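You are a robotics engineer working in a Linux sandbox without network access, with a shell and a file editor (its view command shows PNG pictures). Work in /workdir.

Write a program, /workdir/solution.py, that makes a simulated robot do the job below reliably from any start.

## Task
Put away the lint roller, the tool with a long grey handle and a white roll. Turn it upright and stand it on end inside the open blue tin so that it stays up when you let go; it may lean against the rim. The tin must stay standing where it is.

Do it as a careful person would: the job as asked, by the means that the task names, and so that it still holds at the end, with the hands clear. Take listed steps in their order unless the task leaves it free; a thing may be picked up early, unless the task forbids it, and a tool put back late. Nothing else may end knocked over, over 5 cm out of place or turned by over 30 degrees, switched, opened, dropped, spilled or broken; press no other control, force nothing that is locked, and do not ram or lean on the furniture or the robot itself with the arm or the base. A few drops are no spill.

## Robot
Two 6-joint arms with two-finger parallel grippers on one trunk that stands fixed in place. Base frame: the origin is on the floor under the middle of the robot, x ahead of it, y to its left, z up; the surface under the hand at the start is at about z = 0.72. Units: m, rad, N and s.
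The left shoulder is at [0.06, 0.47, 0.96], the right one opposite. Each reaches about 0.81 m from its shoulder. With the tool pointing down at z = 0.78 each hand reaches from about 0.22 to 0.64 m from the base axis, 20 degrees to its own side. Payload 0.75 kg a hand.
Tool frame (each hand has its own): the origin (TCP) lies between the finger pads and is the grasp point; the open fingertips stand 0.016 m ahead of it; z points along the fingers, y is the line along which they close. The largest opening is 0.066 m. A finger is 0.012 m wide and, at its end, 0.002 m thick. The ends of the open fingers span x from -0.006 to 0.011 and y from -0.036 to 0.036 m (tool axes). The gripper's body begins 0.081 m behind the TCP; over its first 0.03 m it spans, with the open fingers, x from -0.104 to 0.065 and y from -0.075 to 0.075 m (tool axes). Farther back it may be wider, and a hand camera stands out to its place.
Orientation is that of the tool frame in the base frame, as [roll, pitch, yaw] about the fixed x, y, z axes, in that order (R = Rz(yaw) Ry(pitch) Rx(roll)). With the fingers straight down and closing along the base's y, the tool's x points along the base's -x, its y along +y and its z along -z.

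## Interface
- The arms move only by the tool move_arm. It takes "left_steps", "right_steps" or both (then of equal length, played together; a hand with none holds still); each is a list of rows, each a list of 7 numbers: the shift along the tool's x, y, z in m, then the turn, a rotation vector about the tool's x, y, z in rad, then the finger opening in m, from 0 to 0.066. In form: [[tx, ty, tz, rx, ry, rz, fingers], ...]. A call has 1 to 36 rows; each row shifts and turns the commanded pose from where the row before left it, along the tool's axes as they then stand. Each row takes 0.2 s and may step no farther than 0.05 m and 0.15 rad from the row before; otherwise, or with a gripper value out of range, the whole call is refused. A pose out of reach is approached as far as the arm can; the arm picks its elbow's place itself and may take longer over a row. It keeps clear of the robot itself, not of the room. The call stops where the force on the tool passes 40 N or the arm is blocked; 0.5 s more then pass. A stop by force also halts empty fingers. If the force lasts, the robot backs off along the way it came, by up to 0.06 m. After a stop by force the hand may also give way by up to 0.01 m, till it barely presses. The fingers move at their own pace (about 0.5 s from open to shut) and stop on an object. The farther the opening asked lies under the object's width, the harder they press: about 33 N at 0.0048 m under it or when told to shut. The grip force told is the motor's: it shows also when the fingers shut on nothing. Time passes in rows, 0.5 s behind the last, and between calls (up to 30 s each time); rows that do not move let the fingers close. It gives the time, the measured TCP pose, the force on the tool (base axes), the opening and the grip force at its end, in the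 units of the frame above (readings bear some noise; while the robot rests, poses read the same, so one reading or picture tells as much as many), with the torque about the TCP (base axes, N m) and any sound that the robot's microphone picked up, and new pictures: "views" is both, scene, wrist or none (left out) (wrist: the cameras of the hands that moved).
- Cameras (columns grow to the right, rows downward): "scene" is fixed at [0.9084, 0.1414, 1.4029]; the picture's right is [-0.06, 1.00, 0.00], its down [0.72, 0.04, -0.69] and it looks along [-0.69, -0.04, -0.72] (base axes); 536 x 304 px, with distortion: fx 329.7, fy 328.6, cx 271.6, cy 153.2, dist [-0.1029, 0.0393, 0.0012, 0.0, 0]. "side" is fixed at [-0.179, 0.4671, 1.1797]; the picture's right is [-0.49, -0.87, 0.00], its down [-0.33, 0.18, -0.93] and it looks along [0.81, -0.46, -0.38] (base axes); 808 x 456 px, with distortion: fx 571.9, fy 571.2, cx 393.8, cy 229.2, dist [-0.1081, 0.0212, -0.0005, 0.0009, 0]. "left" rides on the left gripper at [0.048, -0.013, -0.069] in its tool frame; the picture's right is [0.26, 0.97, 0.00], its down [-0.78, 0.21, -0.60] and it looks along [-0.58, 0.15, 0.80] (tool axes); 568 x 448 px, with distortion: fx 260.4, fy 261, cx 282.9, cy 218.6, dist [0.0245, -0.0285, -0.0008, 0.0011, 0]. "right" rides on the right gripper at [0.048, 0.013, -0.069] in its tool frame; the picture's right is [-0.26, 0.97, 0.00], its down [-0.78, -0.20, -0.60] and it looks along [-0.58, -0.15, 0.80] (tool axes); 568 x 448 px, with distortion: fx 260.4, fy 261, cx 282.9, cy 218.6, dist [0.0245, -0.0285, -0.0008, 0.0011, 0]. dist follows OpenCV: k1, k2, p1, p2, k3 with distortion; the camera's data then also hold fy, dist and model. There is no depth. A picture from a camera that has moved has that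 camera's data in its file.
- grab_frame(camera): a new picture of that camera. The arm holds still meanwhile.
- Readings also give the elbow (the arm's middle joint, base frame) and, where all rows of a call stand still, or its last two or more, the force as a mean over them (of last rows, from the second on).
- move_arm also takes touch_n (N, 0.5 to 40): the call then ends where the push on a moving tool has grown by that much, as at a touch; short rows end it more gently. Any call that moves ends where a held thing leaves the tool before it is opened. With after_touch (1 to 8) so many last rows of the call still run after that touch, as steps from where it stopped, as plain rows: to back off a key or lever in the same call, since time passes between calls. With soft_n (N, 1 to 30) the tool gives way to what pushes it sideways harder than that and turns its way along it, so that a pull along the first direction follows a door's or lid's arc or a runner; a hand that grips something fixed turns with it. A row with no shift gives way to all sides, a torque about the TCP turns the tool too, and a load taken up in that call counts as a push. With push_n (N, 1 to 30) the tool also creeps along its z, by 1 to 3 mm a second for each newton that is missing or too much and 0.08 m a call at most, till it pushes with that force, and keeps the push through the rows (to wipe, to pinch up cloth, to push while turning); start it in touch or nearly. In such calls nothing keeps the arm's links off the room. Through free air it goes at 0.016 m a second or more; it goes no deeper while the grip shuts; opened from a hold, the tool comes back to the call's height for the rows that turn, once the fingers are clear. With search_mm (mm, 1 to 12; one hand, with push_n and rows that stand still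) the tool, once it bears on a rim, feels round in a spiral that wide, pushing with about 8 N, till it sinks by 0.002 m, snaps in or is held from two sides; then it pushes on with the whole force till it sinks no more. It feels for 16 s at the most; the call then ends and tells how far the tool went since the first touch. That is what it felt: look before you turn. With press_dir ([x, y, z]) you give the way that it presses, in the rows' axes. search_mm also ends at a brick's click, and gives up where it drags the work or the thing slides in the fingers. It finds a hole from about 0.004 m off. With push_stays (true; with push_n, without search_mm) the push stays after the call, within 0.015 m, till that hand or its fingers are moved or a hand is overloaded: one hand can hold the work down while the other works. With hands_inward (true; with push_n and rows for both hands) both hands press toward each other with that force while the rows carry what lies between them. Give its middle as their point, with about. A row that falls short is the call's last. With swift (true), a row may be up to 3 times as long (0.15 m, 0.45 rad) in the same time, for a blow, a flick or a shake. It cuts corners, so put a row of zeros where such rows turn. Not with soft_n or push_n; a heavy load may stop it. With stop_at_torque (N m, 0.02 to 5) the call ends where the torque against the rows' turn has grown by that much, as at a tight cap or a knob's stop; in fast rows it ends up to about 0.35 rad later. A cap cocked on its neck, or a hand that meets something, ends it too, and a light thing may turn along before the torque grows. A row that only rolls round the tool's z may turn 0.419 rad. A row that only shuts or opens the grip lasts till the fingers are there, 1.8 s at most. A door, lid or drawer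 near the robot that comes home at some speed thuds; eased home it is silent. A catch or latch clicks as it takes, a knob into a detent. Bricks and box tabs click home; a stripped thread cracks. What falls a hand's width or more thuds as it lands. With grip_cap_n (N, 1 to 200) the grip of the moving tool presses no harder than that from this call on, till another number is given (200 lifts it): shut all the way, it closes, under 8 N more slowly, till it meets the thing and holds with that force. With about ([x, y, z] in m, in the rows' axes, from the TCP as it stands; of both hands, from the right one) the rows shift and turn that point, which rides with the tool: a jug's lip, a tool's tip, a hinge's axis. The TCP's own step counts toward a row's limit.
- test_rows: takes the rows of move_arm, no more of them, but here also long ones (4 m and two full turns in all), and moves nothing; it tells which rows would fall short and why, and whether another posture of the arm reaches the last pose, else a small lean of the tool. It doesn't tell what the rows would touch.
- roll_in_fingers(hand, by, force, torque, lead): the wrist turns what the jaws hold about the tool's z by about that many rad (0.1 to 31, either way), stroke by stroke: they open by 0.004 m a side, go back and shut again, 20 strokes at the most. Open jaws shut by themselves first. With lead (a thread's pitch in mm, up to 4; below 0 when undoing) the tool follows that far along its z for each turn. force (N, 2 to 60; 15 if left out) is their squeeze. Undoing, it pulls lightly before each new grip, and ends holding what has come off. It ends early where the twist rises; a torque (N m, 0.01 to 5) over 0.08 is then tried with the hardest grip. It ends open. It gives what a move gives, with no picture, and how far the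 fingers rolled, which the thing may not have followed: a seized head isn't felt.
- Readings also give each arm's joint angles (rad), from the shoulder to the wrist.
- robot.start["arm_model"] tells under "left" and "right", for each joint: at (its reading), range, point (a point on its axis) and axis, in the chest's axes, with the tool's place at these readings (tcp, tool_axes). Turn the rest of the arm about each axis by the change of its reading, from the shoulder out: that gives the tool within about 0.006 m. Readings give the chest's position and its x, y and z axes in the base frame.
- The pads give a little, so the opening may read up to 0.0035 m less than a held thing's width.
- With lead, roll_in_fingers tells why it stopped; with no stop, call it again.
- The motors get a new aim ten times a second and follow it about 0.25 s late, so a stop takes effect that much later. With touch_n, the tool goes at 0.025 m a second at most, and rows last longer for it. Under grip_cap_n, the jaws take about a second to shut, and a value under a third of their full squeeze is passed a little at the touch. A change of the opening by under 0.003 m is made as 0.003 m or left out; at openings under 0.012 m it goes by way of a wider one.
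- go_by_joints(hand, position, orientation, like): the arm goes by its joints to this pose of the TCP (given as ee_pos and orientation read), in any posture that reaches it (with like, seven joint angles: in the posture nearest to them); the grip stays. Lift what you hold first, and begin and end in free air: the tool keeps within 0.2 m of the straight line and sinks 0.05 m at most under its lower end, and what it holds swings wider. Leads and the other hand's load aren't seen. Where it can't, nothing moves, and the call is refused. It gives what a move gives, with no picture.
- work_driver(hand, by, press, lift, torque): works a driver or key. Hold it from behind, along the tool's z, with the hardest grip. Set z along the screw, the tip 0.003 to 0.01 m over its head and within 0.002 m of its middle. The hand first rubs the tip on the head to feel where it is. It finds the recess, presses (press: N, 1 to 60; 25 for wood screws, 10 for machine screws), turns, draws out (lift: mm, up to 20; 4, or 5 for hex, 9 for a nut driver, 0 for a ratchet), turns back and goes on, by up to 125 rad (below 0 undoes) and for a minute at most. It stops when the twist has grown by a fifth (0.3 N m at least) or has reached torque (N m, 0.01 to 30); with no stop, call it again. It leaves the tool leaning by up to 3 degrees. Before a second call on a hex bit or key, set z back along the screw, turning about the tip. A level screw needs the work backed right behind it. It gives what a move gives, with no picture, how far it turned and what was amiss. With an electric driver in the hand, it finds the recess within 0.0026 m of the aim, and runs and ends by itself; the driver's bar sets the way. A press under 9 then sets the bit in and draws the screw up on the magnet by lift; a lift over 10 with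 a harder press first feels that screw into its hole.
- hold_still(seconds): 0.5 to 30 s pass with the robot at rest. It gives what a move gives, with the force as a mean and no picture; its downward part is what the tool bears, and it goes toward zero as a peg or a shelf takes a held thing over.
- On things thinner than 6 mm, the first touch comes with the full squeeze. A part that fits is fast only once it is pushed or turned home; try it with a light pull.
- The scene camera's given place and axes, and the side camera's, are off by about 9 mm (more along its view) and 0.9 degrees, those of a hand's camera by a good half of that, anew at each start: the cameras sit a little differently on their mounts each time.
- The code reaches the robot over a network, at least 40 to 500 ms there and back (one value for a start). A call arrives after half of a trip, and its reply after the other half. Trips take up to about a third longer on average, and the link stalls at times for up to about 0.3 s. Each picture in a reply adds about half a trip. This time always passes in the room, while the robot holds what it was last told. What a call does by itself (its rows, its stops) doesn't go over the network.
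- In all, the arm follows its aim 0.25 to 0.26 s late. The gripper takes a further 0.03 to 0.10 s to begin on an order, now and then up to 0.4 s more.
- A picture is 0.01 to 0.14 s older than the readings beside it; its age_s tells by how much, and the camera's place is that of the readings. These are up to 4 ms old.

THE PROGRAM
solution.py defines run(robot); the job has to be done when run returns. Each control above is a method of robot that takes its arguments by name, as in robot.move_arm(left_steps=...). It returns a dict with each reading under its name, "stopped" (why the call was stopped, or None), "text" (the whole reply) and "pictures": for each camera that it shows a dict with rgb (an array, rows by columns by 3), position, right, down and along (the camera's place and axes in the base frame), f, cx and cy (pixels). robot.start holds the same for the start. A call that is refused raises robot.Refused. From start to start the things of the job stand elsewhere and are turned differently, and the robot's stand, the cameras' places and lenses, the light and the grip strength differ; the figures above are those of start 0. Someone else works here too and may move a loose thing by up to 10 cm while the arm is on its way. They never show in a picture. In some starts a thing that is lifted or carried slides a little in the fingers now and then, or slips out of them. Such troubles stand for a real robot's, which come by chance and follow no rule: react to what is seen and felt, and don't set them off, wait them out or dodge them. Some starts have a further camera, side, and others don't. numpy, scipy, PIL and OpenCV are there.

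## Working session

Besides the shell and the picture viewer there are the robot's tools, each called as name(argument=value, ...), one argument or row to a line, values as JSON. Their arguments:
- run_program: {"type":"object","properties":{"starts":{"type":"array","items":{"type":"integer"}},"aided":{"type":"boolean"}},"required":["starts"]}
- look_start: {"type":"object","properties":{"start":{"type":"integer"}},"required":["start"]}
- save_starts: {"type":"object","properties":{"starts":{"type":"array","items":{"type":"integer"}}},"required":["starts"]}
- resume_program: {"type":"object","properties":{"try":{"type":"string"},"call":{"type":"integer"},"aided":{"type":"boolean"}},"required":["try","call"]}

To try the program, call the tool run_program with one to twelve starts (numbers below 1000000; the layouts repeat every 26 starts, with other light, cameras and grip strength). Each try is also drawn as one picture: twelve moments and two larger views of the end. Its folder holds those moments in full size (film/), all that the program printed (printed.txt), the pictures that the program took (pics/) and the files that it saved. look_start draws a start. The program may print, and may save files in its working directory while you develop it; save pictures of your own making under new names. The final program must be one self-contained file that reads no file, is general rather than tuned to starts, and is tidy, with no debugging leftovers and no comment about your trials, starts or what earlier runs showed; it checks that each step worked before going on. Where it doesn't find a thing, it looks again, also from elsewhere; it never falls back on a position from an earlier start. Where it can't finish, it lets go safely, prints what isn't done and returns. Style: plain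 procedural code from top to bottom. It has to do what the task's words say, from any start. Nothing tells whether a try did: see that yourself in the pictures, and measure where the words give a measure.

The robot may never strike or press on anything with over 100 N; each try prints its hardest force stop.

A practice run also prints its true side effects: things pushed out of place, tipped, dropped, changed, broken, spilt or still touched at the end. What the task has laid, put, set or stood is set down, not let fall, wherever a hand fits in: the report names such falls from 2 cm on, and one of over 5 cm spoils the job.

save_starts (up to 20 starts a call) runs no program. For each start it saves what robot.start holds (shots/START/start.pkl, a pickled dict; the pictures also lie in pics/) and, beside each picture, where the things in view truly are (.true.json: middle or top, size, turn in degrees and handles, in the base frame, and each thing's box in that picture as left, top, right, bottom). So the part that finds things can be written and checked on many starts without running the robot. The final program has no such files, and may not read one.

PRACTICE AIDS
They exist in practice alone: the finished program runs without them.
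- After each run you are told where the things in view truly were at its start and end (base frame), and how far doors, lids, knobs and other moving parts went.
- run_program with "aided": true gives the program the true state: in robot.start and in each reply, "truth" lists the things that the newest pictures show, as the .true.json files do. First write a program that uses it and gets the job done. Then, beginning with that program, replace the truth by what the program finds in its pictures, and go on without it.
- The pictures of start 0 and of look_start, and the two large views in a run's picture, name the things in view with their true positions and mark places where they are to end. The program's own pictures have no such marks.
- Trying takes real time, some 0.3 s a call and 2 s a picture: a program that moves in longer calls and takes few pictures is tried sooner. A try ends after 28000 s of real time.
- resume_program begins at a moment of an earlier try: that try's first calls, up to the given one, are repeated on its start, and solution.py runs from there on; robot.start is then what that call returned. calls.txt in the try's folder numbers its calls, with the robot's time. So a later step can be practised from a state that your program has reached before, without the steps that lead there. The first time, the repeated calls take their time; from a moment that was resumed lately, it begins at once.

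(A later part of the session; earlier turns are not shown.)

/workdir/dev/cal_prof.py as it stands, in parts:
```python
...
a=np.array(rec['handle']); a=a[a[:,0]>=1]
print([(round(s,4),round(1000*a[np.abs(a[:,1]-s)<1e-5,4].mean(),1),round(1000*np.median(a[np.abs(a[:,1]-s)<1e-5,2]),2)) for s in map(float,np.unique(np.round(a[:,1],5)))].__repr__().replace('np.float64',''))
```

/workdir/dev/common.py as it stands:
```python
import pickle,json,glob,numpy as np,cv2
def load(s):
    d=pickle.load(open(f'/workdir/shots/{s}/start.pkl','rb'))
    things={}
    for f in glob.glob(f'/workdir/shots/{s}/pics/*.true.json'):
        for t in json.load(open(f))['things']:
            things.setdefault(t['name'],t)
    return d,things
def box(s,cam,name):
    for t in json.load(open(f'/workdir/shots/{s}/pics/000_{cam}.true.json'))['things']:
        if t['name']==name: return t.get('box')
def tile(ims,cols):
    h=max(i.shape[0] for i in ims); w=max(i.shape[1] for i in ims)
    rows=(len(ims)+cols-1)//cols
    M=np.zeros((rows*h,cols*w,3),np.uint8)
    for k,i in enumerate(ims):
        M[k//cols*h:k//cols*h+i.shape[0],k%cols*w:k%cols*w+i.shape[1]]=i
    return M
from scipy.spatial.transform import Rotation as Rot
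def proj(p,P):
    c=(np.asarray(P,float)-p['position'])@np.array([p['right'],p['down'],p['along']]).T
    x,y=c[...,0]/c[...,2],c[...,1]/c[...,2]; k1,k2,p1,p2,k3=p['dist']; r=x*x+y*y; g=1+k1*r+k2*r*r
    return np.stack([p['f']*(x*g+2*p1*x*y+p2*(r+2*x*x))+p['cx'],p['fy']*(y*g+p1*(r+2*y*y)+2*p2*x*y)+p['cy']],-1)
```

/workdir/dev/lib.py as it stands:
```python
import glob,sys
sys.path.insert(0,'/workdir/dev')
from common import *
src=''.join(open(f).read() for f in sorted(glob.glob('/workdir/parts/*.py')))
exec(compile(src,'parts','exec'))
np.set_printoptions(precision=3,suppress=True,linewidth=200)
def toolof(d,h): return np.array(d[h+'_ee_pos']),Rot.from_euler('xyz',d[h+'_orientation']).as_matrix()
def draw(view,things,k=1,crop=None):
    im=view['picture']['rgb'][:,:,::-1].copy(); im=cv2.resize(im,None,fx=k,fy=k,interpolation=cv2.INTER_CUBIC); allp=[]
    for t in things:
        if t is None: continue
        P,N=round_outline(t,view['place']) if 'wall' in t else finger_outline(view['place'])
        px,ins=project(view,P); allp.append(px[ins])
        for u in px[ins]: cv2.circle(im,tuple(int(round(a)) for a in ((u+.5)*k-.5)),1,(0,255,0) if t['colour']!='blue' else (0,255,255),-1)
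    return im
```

View /workdir/runs/008_start1/film.png

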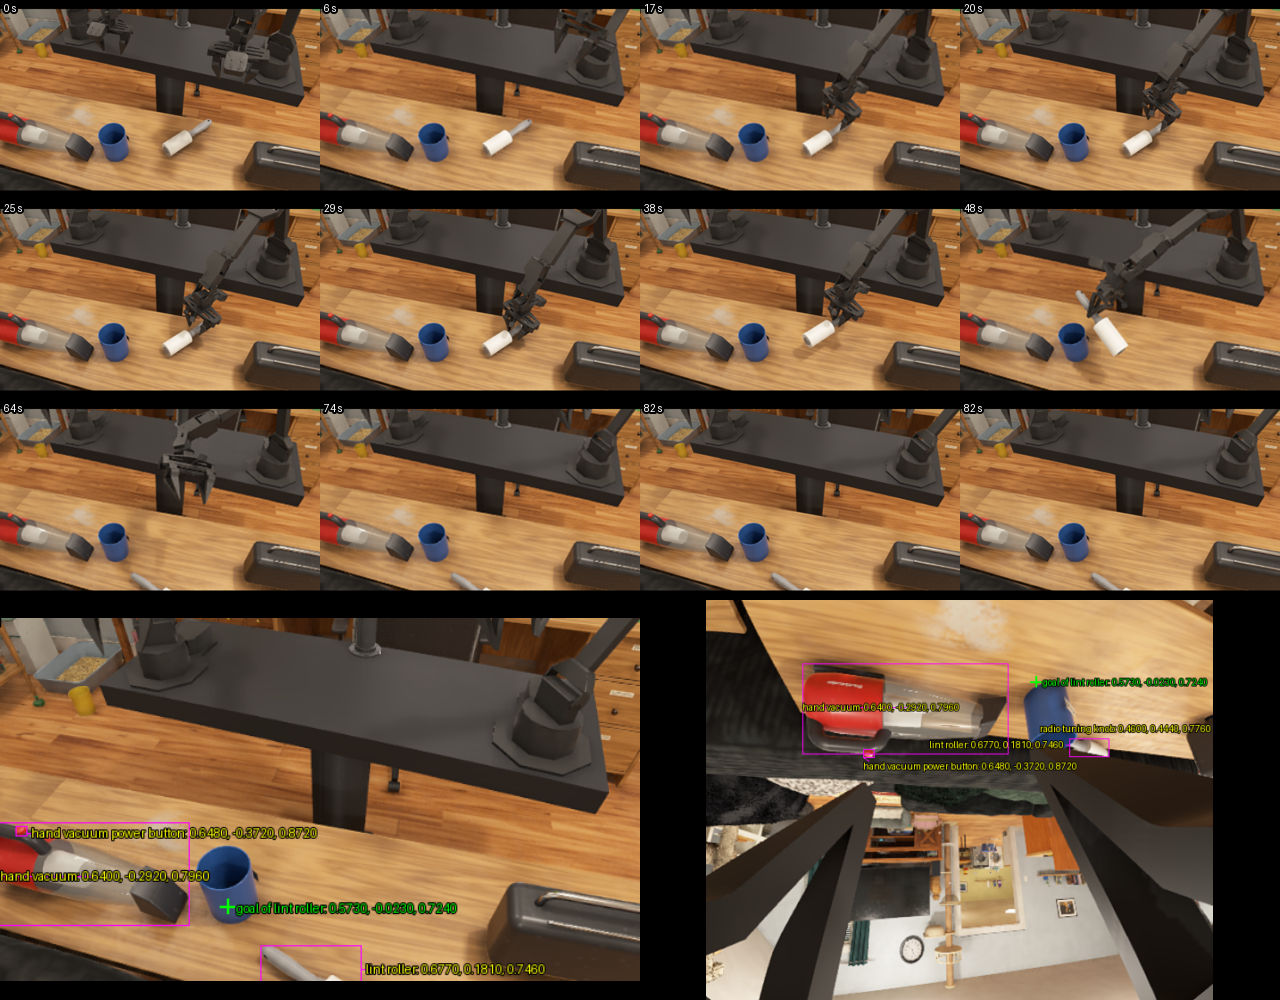

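```bash
cd /workdir/dev && python - <<'E'
from lib import *
import pickle
L=pickle.load(open('../runs/008_start1/log.pkl','rb'))
for i in (8,9,34,35,36,38):
    n,k,r=L[i]; print(i,n,{a:len(b) for a,b in k.items()}); print(r['text'][:900]); print()
E
cat ../runs/008_start1/calls.txt | cut -c1-200 | head -60
```

```text
8 move_arm {'left_steps': 36}
clock: 16.6
left_ee_pos: [0.4142, 0.2193, 0.8127]
left_orientation: [3.136, -0.159, -0.546]
left_wrist_force: [-10.7, 7.3, 4.3]
left_torque: [0.23, 0.4, 0.07]
left_finger_gap: 0.066
left_grip_force: 0.0
left_joint angles: [0.618, 0.424, 0.0, 1.871, -0.009, 0.688, -3.063]
left_elbow: [0.2047, 0.367, 1.209]
right_ee_pos: [0.3213, -0.329, 1.0677]
right_orientation: [3.14, 0.646, -2.639]
right_wrist_force: [8.8, 6.8, 7.4]
right_torque: [-0.25, 0.28, -0.01]
right_finger_gap: 0.066
right_grip_force: 0.1
right_joint angles: [0.489, -0.611, 0.0, 2.224, 0.014, 0.883, -0.021]
right_elbow: [-0.049, -0.528, 1.24]
left joints allow a turn about the tool's z of: [0.0, -6.109]
chest position: [-0.0002, 0.0, 0.9601]
chest axes: [[1.0, 0.0, 0.0], [0.0, 1.0, 0.0], [0.0, 0.0, 1.0]]

9 move_arm {'left_steps': 2}
clock: 17.6
left_ee_pos: [0.4138, 0.218, 0.8113]
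left_orientation: [-3.136, -0.157, -0.564]
left_wrist_force: [-8.4, 7.8, 4.9]
left_torque: [0.22, 0.42, 0.06]
left_finger_gap: 0.066
left_grip_force: 0.0
left_joint angles: [0.625, 0.429, 0.0, 1.869, -0.023, 0.686, -3.063]
left_elbow: [0.205, 0.365, 1.2078]
right_ee_pos: [0.3213, -0.329, 1.0677]
right_orientation: [3.14, 0.646, -2.639]
right_wrist_force: [9.3, 6.8, 7.4]
right_torque: [-0.27, 0.26, 0.05]
right_finger_gap: 0.066
right_grip_force: 0.3
right_joint angles: [0.489, -0.611, 0.0, 2.224, 0.014, 0.883, -0.021]
right_elbow: [-0.049, -0.528, 1.24]
left joints allow a turn about the tool's z of: [0.0, -6.109]
chest position: [-0.0002, 0.0, 0.9601]
chest axes: [[1.0, 0.0, 0.0], [0.0, 1.0, 0.0], [0.0, 0.0, 1.0]]

34 move_arm {'left_steps': 4}
clock: 40.0
left_ee_pos: [0.4123, 0.2287, 0.8538]
left_orientation: [-3.128, -0.164, -0.512]
left_wrist_force: [1.3, -1.9, -11.8]
left_torque: [-0.12, -0.17, -0.05]
left_finger_gap: 0.0221
left_grip_force: 32.9
left_joint angles: [0.614, 0.321, 0.0, 1.874, -0.044, 0.785, -3.009]
left_elbow: [0.1829, 0.383, 1.226]
right_ee_pos: [0.3213, -0.329, 1.0676]
right_orientation: [3.14, 0.646, -2.639]
right_wrist_force: [9.3, 7.0, 7.9]
right_torque: [-0.28, 0.27, -0.02]
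right_finger_gap: 0.066
right_grip_force: 0.0
right_joint angles: [0.489, -0.611, 0.0, 2.224, 0.014, 0.883, -0.021]
right_elbow: [-0.049, -0.528, 1.24]
left joints allow a turn about the tool's z of: [0.0, -5.934]
chest position: [-0.0002, 0.0, 0.9601]
chest axes: [[1.0, 0.0, 0.0], [0.0, 1.0, 0.0], [0.0, 0.0, 1.0]]

35 move_arm {'left_steps': 36}
clock: 47.9
left_ee_pos: [0.5448, 0.0499, 0.9422]
left_orientation: [2.243, 0.38, 1.175]
left_wrist_force: [-13.5, 12.3, 1.5]
left_torque: [0.31, 0.38, 0.06]
left_finger_gap: 0.0221
left_grip_force: 33.2
left_joint angles: [0.724, 0.548, 0.0, 1.463, -0.19, 0.18, -0.888]
left_elbow: [0.2151, 0.3329, 1.1849]
right_ee_pos: [0.3213, -0.329, 1.0676]
right_orientation: [3.14, 0.646, -2.639]
right_wrist_force: [9.7, 7.7, 7.5]
right_torque: [-0.24, 0.25, -0.02]
right_finger_gap: 0.066
right_grip_force: 0.0
right_joint angles: [0.489, -0.611, 0.0, 2.224, 0.014, 0.883, -0.021]
right_elbow: [-0.049, -0.528, 1.24]
left joints allow a turn about the tool's z of: [2.269, -4.014]
chest position: [-0.0002, 0.0, 0.9601]
chest axes: [[1.0, 0.0, 0.0], [0.0, 1.0, 0.0], [0.0, 0.0, 1.0]]

36 move_arm {'left_steps': 25}
clock: 50.2
left_ee_pos: [0.5648, 0.0119, 0.9785]
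left_orientation: [2.252, 0.879, 1.407]
left_wrist_force: [-8.0, 14.8, 5.7]
left_torque: [0.22, 0.25, 0.23]
left_finger_gap: 0.0221
left_grip_force: 33.1
left_joint angles: [0.744, 0.611, 0.0, 1.346, -0.63, 0.035, 0.066]
left_elbow: [0.223, 0.3213, 1.1719]
left hand out of reach, approached as far as the arm can: row 8 (row 8: the arm can't take that pose from this posture; short by 0.005 m and 0.052 rad)
right_ee_pos: [0.3213, -0.329, 1.0676]
right_orientation: [3.14, 0.646, -2.639]
right_wrist_force: [9.1, 6.5, 7.2]
right_torque: [-0.26, 0.31, -0.04]
right_finger_gap: 0.066
right_grip_force: 0.0
right_joint angles: [0.489, -0.611, 0.0, 2.224, 0.014, 0.883, -0.021]
right_elbow: [-0.049, -0.528, 1.24]
left joints allow a turn about the tool's z of: [4.538, -2.618]
chest position: [-0.0002, 0.0, 0.9601]
chest axes: [[1.0, 0.0, 0.0], [0.0, 

38 move_arm {'left_steps': 21}
clock: 57.2
left_ee_pos: [0.5979, 0.2023, 0.908]
left_orientation: [2.379, -0.435, 1.318]
left_wrist_force: [8.6, -6.2, -7.3]
left_torque: [-0.35, -0.09, -0.3]
left_finger_gap: 0.0221
left_grip_force: 33.3
left_joint angles: [0.644, 0.6, 0.0, 1.436, -0.998, 0.705, -0.695]
left_elbow: [0.235, 0.339, 1.1742]
right_ee_pos: [0.3219, -0.3276, 1.0621]
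right_orientation: [3.137, 0.625, -2.651]
right_wrist_force: [-6.5, -6.0, -8.8]
right_torque: [0.22, -0.16, 0.01]
right_finger_gap: 0.066
right_grip_force: 0.2
right_joint angles: [0.497, -0.592, 0.0, 2.224, 0.002, 0.887, 0.003]
right_elbow: [-0.0441, -0.526, 1.242]
left joints allow a turn about the tool's z of: [2.269, -3.665]
chest position: [-0.0002, 0.0, 0.9601]
chest axes: [[1.0, 0.0, 0.0], [0.0, 1.0, 0.0], [0.0, 0.0, 1.0]]

1 2.8 s move_arm
2 6.0 s move_arm
3 7.1 s hold_still
4 7.2 s grab_frame
5 7.3 s grab_frame
6 7.5 s grab_frame
7 7.6 s grab_frame
8 16.6 s move_arm
9 17.6 s move_arm
10 18.6 s move_arm
11 19.7 s hold_still
12 19.7 s grab_frame
13 19.9 s grab_frame
14 20.0 s grab_frame
15 22.0 s move_arm
16 24.0 s move_arm
17 25.0 s hold_still
18 25.1 s grab_frame
19 25.2 s grab_frame
20 25.4 s grab_frame
21 27.6 s move_arm
22 28.6 s hold_still
23 28.7 s grab_frame
24 28.8 s grab_frame
25 29.0 s grab_frame
26 31.0 s move_arm
27 32.2 s move_arm
28 33.7 s move_arm
29 36.7 s move_arm
30 37.8 s hold_still
31 37.9 s grab_frame
32 38.0 s grab_frame
33 38.1 s grab_frame
34 40.0 s move_arm
35 47.9 s move_arm
36 50.2 s move_arm
37 51.2 s move_arm
38 57.2 s move_arm
39 58.9 s move_arm
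40 64.1 s move_arm
41 66.6 s move_arm
42 74.4 s move_arm
43 76.2 s move_arm
44 80.6 s move_arm
45 81.6 s hold_still
46 81.7 s grab_frame
47 81.8 s grab_frame
48 82.0 s grab_frame
49 82.1 s grab_frame
```

```bash
cd /workdir && sed 's/np.float64//g; s/array//g; s/  */ /g' runs/008_start10/trace.txt | cut -c1-260
```

```text
#1 3.8 travel l to [0.323 0.326 1.06 ] dp [-2. 1. 8.] way [ 0.563 -0.925 1.072 0. -0.769 1.061] lead [ -0. -12. 9. 9. -8. -1.] F 13 st 0.323 gap 0.066 j5 0.009
#2 6.9 travel r to [ 0.323 -0.326 1.06 ] dp [-1. -1. 8.] way [-0.39 -0.786 0.836 -0. -0.677 -0.888] lead [ 1. -14. 7. -9. -0. 1.] F 14 st 0.322 gap 0.066 j5 0.009
#7 0.0 survey 1.1s tin (([ 0.469, -0.186, 0.72 ]), ([74., 55., 48., 82.])) c [0.499 0.077 0.746] ax [ 0.373 -0.928 0. ] seen [123. 120. 131. 130.] TRUE c [0.497, 0.074, 0.746] yaw 111.0 tilt 0 tin [0.465, -0.186, 0.775] mounts ['left', 'right']
plan 1.4s {'cost': (9.614705982197483), 'hand': 'left', 'shape': (0.14, (-0.3490658503988659), -1), 'grip': (([-0.129, 0. , -0.048]), ([0.94 , 0. , 0.342])), 'sideways': (0.17453292519943295), 'twist': (-2.699569526536499), 'width': 0.025, 'opening': 0.0520000
#8 20.0 travel l to [0.5 0.047 0.808] dp [ 1. -1. 4.] way [-0.272 1.437 -1.051 0.021 -0.138 -2.705] lead [ -2. 9. -10. 5. -5. -11.] F 22 st 0.536 gap 0.066 j5 -0.016
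#9 21.2 travel l to [0.5 0.047 0.808] dp [ 0. -1. 1.] way [ 0.001 0.004 0. -0.002 0.002 -0.007] lead [-1. 6. -3. 2. -2. 4.] F 24 st 0.537 gap 0.066 j5 -0.017
#13 0.0 lying 0.6s c [0.496 0.077 0.746] ax [ 0.372 -0.928 -0.001] seen [106. 103. 130.] err [ 2.9 0. -4.4 3.8 0.9 -1.7] all [([106., 103., 130.]), ([104., 103., 130.])] TRUE c [0.497, 0.074, 0.746] yaw 111.0 tilt 0 tin [0.465, -0.186, 0.775]
#14 26.8 fingers left 0.052000000000000005 0.052 0.1
#15 29.1 travel l to [0.499 0.049 0.777] dp [-0. -1. 3.] way [ 0.012 0.019 0.101 -0.042 -0.18 0.01 ] lead [ 3. 9. 12. 1. -14. 5.] F 8 st 0.523 gap 0.052 j5 0.037
#19 0.0 lying 0.6s c [0.496 0.077 0.746] ax [ 0.376 -0.927 0.002] seen [111. 90. 127.] err [ 2.4 0.6 -6.3 3.8 1.4 -1.4] all [([110., 90., 127.]), ([111., 90., 127.])] TRUE c [0.497, 0.074, 0.746] yaw 111.0 tilt 0 tin [0.465, -0.186, 0.775]
#19 0.0 fingers left 0.052000000000000005 0.052 0.1
#20 34.6 travel l to [0.504 0.05 0.754] dp [ 2. -2. 2.] way [ 0.006 0.052 -0.008 0.008 -0.051 0.007] lead [ 2. 9. -6. 9. -7. 0.] F 20 st 0.525 gap 0.052 j5 0.035
#24 0.0 lying 0.6s c [0.496 0.077 0.746] ax [ 0.376 -0.927 0.004] seen [ 85. 84. 113.] err [ 1.8 1.1 -6.3 3.9 1.5 -1.4] all [([ 83., 84., 113.]), ([ 85., 84., 113.])] TRUE c [0.497, 0.074, 0.746] yaw 111.0 tilt 0 tin [0.465, -0.186, 0.775]
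#25 40.2 fingers left 0.033 0.033 0.0
#26 41.7 travel l to [0.505 0.049 0.751] dp [ 0. 1. -1.] way [-0. 0.01 0.003 0.004 -0.002 -0.005] lead [ -0. 7. 7. 16. -2. -14.] F 6 st 0.524 gap 0.033 j5 0.038
#27 43.5 fingers left 0 0.0243 26.1
#28 46.8 travel l to [0.505 0.05 0.809] dp [-3. 3. -7.] way [ 0.001 -0.115 0.001 0.005 0.115 -0.006] lead [ 2. -43. -1. 4. 3. 3.] F 16 st 0.523 gap 0.024 j5 0.021
#32 0.0 held 0.4s grip (([-0.139, -0.011, 0.001]), ([0.999, 0.022, 0.041])) end-foot [ -2. 361. 29.] c [0.502 0.081 0.787] ax [ 0.31 -0.883 0.353] seen [ 72. 64. 118.] tin (([ 0.47 , -0.184, 0.72 ]), ([51., 52., 83.])) all [([ 66., 55., 118.]), ([ 72., 64., 11
#33 53.3 travel l to [0.502 0.053 0.863] dp [1. 1. 2.] way [-0. -0.095 -0.039 0.005 0.134 -0.007] lead [ -1. -40. -7. 7. -1. -4.] F 10 st 0.529 gap 0.024 j5 0.019
#37 0.0 held 0.4s grip (([-0.141, -0.012, 0.002]), ([0.999, 0.031, 0.031])) end-foot [ -1. 362. 89.] c [0.502 0.084 0.849] ax [ 0.305 -0.881 0.362] seen [ 53. 61. 117.] tin (([ 0.469, -0.183, 0.72 ]), ([56., 49., 83.])) all [([ 50., 61., 114.]), ([ 53., 61., 1
#38 58.0 travel r to [ 0.323 -0.326 1.06 ] dp [-1. -2. 3.] way [ 0.006 0.024 -0.003 -0.009 0.009 0.007] lead [ 13. 17. -13. -19. 7. 14.] F 13 st 0.322 gap 0.066 j5 0.01
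#39 60.1 travel l to [0.504 0.054 0.865] dp [-0. -0. 0.] way [ 0. -0. 0. -0. -0. 0.] lead [ -1. -40. -7. 7. -2. -4.] F 11 st 0.529 gap 0.024 j5 0.019
#40 65.7 travel l to [0.434 0.202 0.861] dp [-1. -2. 2.] way [ 0.273 -0.175 0.306 -0.348 0.415 1.511] lead [ 3. -39. 7. 8. -1. -3.] F 20 st 0.479 gap 0.0217 j5 0.379
#44 0.0 held 0.4s grip (([-0.094, 0.005, 0.111]), ([ 0.679, -0.003, -0.734])) end-foot [ -6. 426. 6.] c [0.434 0.21 0.827] ax [-0.243 -0.289 0.926] seen [62. 98. 90.] tin (([ 0.466, -0.185, 0.72 ]), ([55., 48., 83.])) all [None, ([62., 98., 90.])] TRUE c [0.43
#45 73.3 travel l to [0.5 0.254 0.907] dp [-0. -1. -1.] way [ 0.149 0.077 -0.296 0.052 0.252 0.051] lead [ 3. 1. -10. 14. 7. 1.] F 24 st 0.528 gap 0.0217 j5 0.333
#49 0.0 held 0.4s grip (([-0.093, 0.005, 0.111]), ([ 0.674, -0.003, -0.739])) end-foot [ 61. 477. 49.] c [0.501 0.262 0.87 ] ax [-0.241 -0.289 0.927] seen [ 83. 104. 83.] tin (([ 0.467, -0.184, 0.72 ]), ([55., 50., 83.])) all [([ 83., 104., 83.]), ([ 82., 105.
#50 78.9 travel l to [0.495 0.249 0.878] dp [ 0. 1. -2.] way [-0.013 0.018 0.061 -0. -0.079 0.012] lead [-5. 4. 0. 13. -1. -9.] F 7 st 0.517 gap 0.0217 j5 0.332
#51 82.4 travel l to [0.457 0.203 0.831] dp [-1. -4. 3.] way [-0.116 0.012 0.142 -0.035 -0.182 -0.056] lead [-1. 8. 6. 11. -5. -5.] F 8 st 0.494 gap 0.0215 j5 0.382
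#52 86.3 travel l to [0.439 0.182 0.749] dp [ 1. -3. 1.] way [-0.052 0.145 0.048 -0.033 -0.192 0.038] lead [-4. 4. 13. 14. -9. -7.] F 7 st 0.486 gap 0.0208 j5 0.433
#53 88.2 fingers left 0.052000000000000005 0.0518 0.1
#53 88.2 fingers left 0.052000000000000005 0.0518 0.1
#54 92.5 travel l to [0.459 0.204 0.833] dp [3. 0. 1.] way [ 0.064 -0.145 -0.054 0.054 0.203 -0.034] lead [ 1. -39. -0. 15. 1. -8.] F 10 st 0.497 gap 0.0518 j5 0.38
#55 97.4 travel l to [0.424 0.243 1.079] dp [0. 3. 6.] way [-0.023 -0.542 -0.017 0.179 0.262 0.374] lead [ -7. -26. -9. 12. 4. 1.] F 9 st 0.500 gap 0.0658 j5 0.199
#56 100.9 travel l to [0.323 0.326 1.06 ] dp [-3. 1. 7.] way [-0.039 -0.672 0.819 0.199 -0.556 0.775] lead [ -4. -10. 4. 9. -5. 2.] F 13 st 0.322 gap 0.0658 j5 -0.003
#61 0.0 survey 0.8s tin (([ 0.468, -0.185, 0.72 ]), ([75., 55., 49., 83.])) c [0.459 0.201 0.746] ax [-0.74 -0.672 -0.011] seen [ 94. 114. 133. 69.] TRUE c [0.455, 0.196, 0.746] yaw 42.0 tilt 36 tin [0.465, -0.186, 0.775] mounts ['left', 'right']
plan 0.2s {'cost': (3.3053676719159393), 'hand': 'left', 'shape': (0.14, (0.2792526803190927), 1), 'grip': (([0.138, 0. , 0.035]), ([-0.961, 0. , -0.276])), 'sideways': (0.0), 'twist': (1.4210575058466333), 'width': 0.025, 'opening': 0.052000000000000005, 'dir
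#62 111.5 travel l to [0.435 0.179 0.806] dp [ 2. -1. 3.] way [-0.278 1.224 -0.657 0.347 0.084 1.419] lead [-5. 11. -6. 13. 7. -6.] F 18 st 0.470 gap 0.0658 j5 -0.347
#63 112.8 travel l to [0.435 0.179 0.806] dp [-0. 0. 0.] way [-0.002 0.006 0.004 0.005 0.004 -0.01 ] lead [-4. 12. 4. 7. 8. -6.] F 6 st 0.469 gap 0.0658 j5 -0.358
#67 0.0 lying 0.6s c [0.458 0.198 0.746] ax [-0.729 -0.684 0.005] seen [ 88. 119. 73.] err [ 0.9 2.1 -2.8 1. -0.6 -1.1] all [([ 88., 119., 73.]), ([ 88., 118., 73.])] TRUE c [0.455, 0.196, 0.746] yaw 42.0 tilt 36 tin [0.465, -0.186, 0.775]
#68 118.2 fingers left 0.052000000000000005 0.0518 0.1
#69 120.5 travel l to [0.433 0.173 0.772] dp [ 0. -2. 0.] way [ 0.004 0.074 -0.016 -0.034 -0.058 -0.031] lead [ 3. 8. -6. -1. -2. -2.] F 16 st 0.473 gap 0.0518 j5 -0.321
#73 0.0 lying 0.5s c [0.459 0.199 0.746] ax [-0.733 -0.68 0.012] seen [72. 96. 75.] err [ 0.9 1.3 -2.3 0.8 -0.9 -1.3] all [([72., 96., 75.]), ([67., 96., 73.])] TRUE c [0.455, 0.196, 0.746] yaw 42.0 tilt 36 tin [0.465, -0.186, 0.775]
#73 0.0 fingers left 0.052000000000000005 0.0518 0.0
#74 126.1 travel l to [0.434 0.175 0.746] dp [ 1. -1. 0.] way [ 0.007 0.054 0.001 0.004 -0.045 -0.001] lead [ 2. 6. -0. 7. -9. -1.] F 17 st 0.474 gap 0.0518 j5 -0.321
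#78 0.0 lying 0.5s c [0.459 0.199 0.746] ax [-0.732 -0.682 0.021] seen [72. 97. 74.] err [ 1.4 0.7 -1.2 0. -0.1 -1. ] all [([72., 97., 74.]), ([63., 97., 74.])] TRUE c [0.455, 0.196, 0.746] yaw 42.0 tilt 36 tin [0.465, -0.186, 0.775]
#79 131.5 fingers left 0.033 0.0328 0.0
#80 132.8 travel l to [0.433 0.175 0.743] dp [ 1. -1. 1.] way [-0.006 0.003 0.013 0.023 -0.001 -0.014] lead [-4. 7. 9. 9. -2. -6.] F 5 st 0.472 gap 0.0328 j5 -0.342
#81 134.7 fingers left 0 0.0195 26.2
#82 138.1 travel l to [0.433 0.174 0.804] dp [ 1. -3. 0.] way [ 0. -0.126 -0.005 -0.031 0.121 0.052] lead [ -2. -40. -1. 5. 0. 2.] F 11 st 0.475 gap 0.0195 j5 -0.302
#86 0.0 held 0.4s grip (([0.146, 0.002, 0.033]), ([-0.972, -0.029, -0.233])) end-foot [ 74. 456. 88.] c [0.463 0.201 0.807] ax [-0.739 -0.674 -0.014] seen [74. 96. 88.] tin (([ 0.469, -0.182, 0.72 ]), ([56., 51., 83.])) all [([74., 96., 87.]), ([74., 96., 88.]
#87 146.2 travel l to [0.471 0.013 0.977] dp [-1. 1. 0.] way [-0.094 -0.064 -0.416 -0.175 -0.083 -0.51 ] lead [ -5. -38. -11. 3. -9. -4.] F 10 st 0.542 gap 0.0195 j5 -0.12
#88 152.5 travel l to [ 0.456 -0.162 1.035] dp [-1. -1. 1.] way [-0.142 0.221 -0.142 -0.12 -0.915 -0.946] lead [ -4. 2. -4. 47. -13. -45.] F 27 st 0.560 gap 0.0192 j5 0.051
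#89 154.7 travel r to [ 0.263 -0.328 1. ] dp [-2. 2. 6.] way [ 0.12 -0.269 0.412 -0.01 -0.305 0.01 ] lead [ -5. -10. 2. 2. 7. -9.] F 13 st 0.209 gap 0.066 j5 -0.021
#93 0.0 held 0.4s grip (([0.14 , 0.004, 0.032]), ([-0.966, -0.032, -0.257])) end-foot [ -6. 12. 171.] c [ 0.452 -0.161 1. ] ax [-0.035 0.069 0.997] seen [ 77. 119. 73.] tin (([ 0.462, -0.181, 0.72 ]), ([65., 42., 83.])) all [([ 78., 117., 73.]), ([ 77., 119., 
#94 160.3 travel l to [ 0.46 -0.174 0.999] dp [ 2. -1. -0.] way [-0.002 0.092 -0.069 0.044 0.001 -0.038] lead [ -3. -6. 3. 111. -9. -105.] F 31 st 0.569 gap 0.0192 j5 0.091
#98 0.0 held 0.4s grip (([0.139, 0.004, 0.033]), ([-0.967, -0.034, -0.253])) end-foot [ -0. 2. 135.] c [ 0.46 -0.175 0.964] ax [-0.027 0.05 0.998] seen [ 78. 122. 60.] tin (([ 0.463, -0.182, 0.72 ]), ([55., 37., 82.])) all [([ 78., 122., 60.]), ([ 78., 122., 6
#99 166.4 travel l to [ 0.46 -0.175 0.949] dp [-1. -2. -2.] way [-0.002 0.058 0.055 0.091 -0.111 -0.087] lead [ -1. -5. 22. 4. -19. -1.] F 7 st 0.565 gap 0.0192 j5 -0.016
#103 0.0 held 0.4s grip (([0.14 , 0.005, 0.034]), ([-0.966, -0.034, -0.258])) end-foot [-3. 2. 83.] c [ 0.458 -0.176 0.911] ax [-0.024 0.047 0.999] seen [ 77. 125. 58.] tin (([ 0.463, -0.183, 0.72 ]), ([48., 38., 74.])) all [([ 77., 125., 58.]), ([ 74., 122., 
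#104 172.4 travel l to [ 0.461 -0.179 0.897] dp [ 1. -3. 4.] way [ 0.001 0.097 -0.018 -0.014 -0.079 0.018] lead [ 0. -2. 10. -7. -21. 10.] F 15 st 0.569 gap 0.0192 j5 -0.003
#108 0.0 held 0.4s grip (([0.139, 0.005, 0.034]), ([-0.964, -0.03 , -0.264])) end-foot [ 1. -4. 37.] c [ 0.462 -0.18 0.866] ax [-0.031 0.065 0.997] seen [66. 99. 39.] tin (([ 0.464, -0.183, 0.72 ]), ([49., 38., 74.])) all [([66., 99., 39.]), ([67., 99., 38.])]
#109 178.1 travel l to [ 0.461 -0.18 0.866] dp [ 0. -2. 1.] way [ 0.001 0.058 -0.008 -0.003 -0.032 0.011] lead [ 1. -5. 7. -19. -11. 20.] F 22 st 0.572 gap 0.0192 j5 -0.012
#113 0.0 held 0.4s grip (([0.14 , 0.007, 0.033]), ([-0.965, -0.032, -0.26 ])) end-foot [ 2. -3. 4.] c [ 0.463 -0.178 0.832] ax [-0.038 0.053 0.998] seen [44. 81. 48.] tin (([ 0.465, -0.181, 0.72 ]), ([52., 41., 80.])) all [([44., 81., 48.]), ([43., 76., 54.])]
#114 183.5 fingers left 0.066 0.066 0.1
#114 183.5 fingers left 0.066 0.066 0.1
#115 188.3 travel l to [ 0.416 -0.107 0.887] dp [ 0. 1. -1.] way [-0.001 -0.331 0.633 -0.004 -0.301 0.002] lead [ 1. -38. 11. 1. -12. 1.] F 23 st 0.482 gap 0.066 j5 0.012
#116 196.1 travel l to [0.456 0.052 1.245] dp [1. 5. 7.] way [ 0.208 -0.607 -0.459 0.012 1.371 0.001] lead [ -5. -25. -15. 12. 9. -11.] F 9 st 0.552 gap 0.066 j5 0.009
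#117 201.0 travel l to [0.323 0.326 1.06 ] dp [-3. 5. 4.] way [ 0.303 -0.763 1.173 0.009 0.061 0.007] lead [-12. -7. -5. 22. 10. -20.] F 13 st 0.320 gap 0.066 j5 0.01
#118 203.0 travel r to [ 0.323 -0.326 1.06 ] dp [-3. -4. 1.] way [-0.128 0.309 -0.422 0.021 0.323 -0.023] lead [ 17. 27. -24. -25. 9. 22.] F 14 st 0.319 gap 0.066 j5 0.028
#123 0.0 survey 0.9s tin (([ 0.468, -0.183, 0.72 ]), ([67., 53., 45., 80.])) c [ 0.468 -0.185 0.829] ax [-0.016 -0.001 1. ] seen [45. 61. 51. 42.] TRUE c [0.465, -0.189, 0.832] yaw 80.0 tilt 90 tin [0.465, -0.186, 0.775] mounts ['left', 'right']
```

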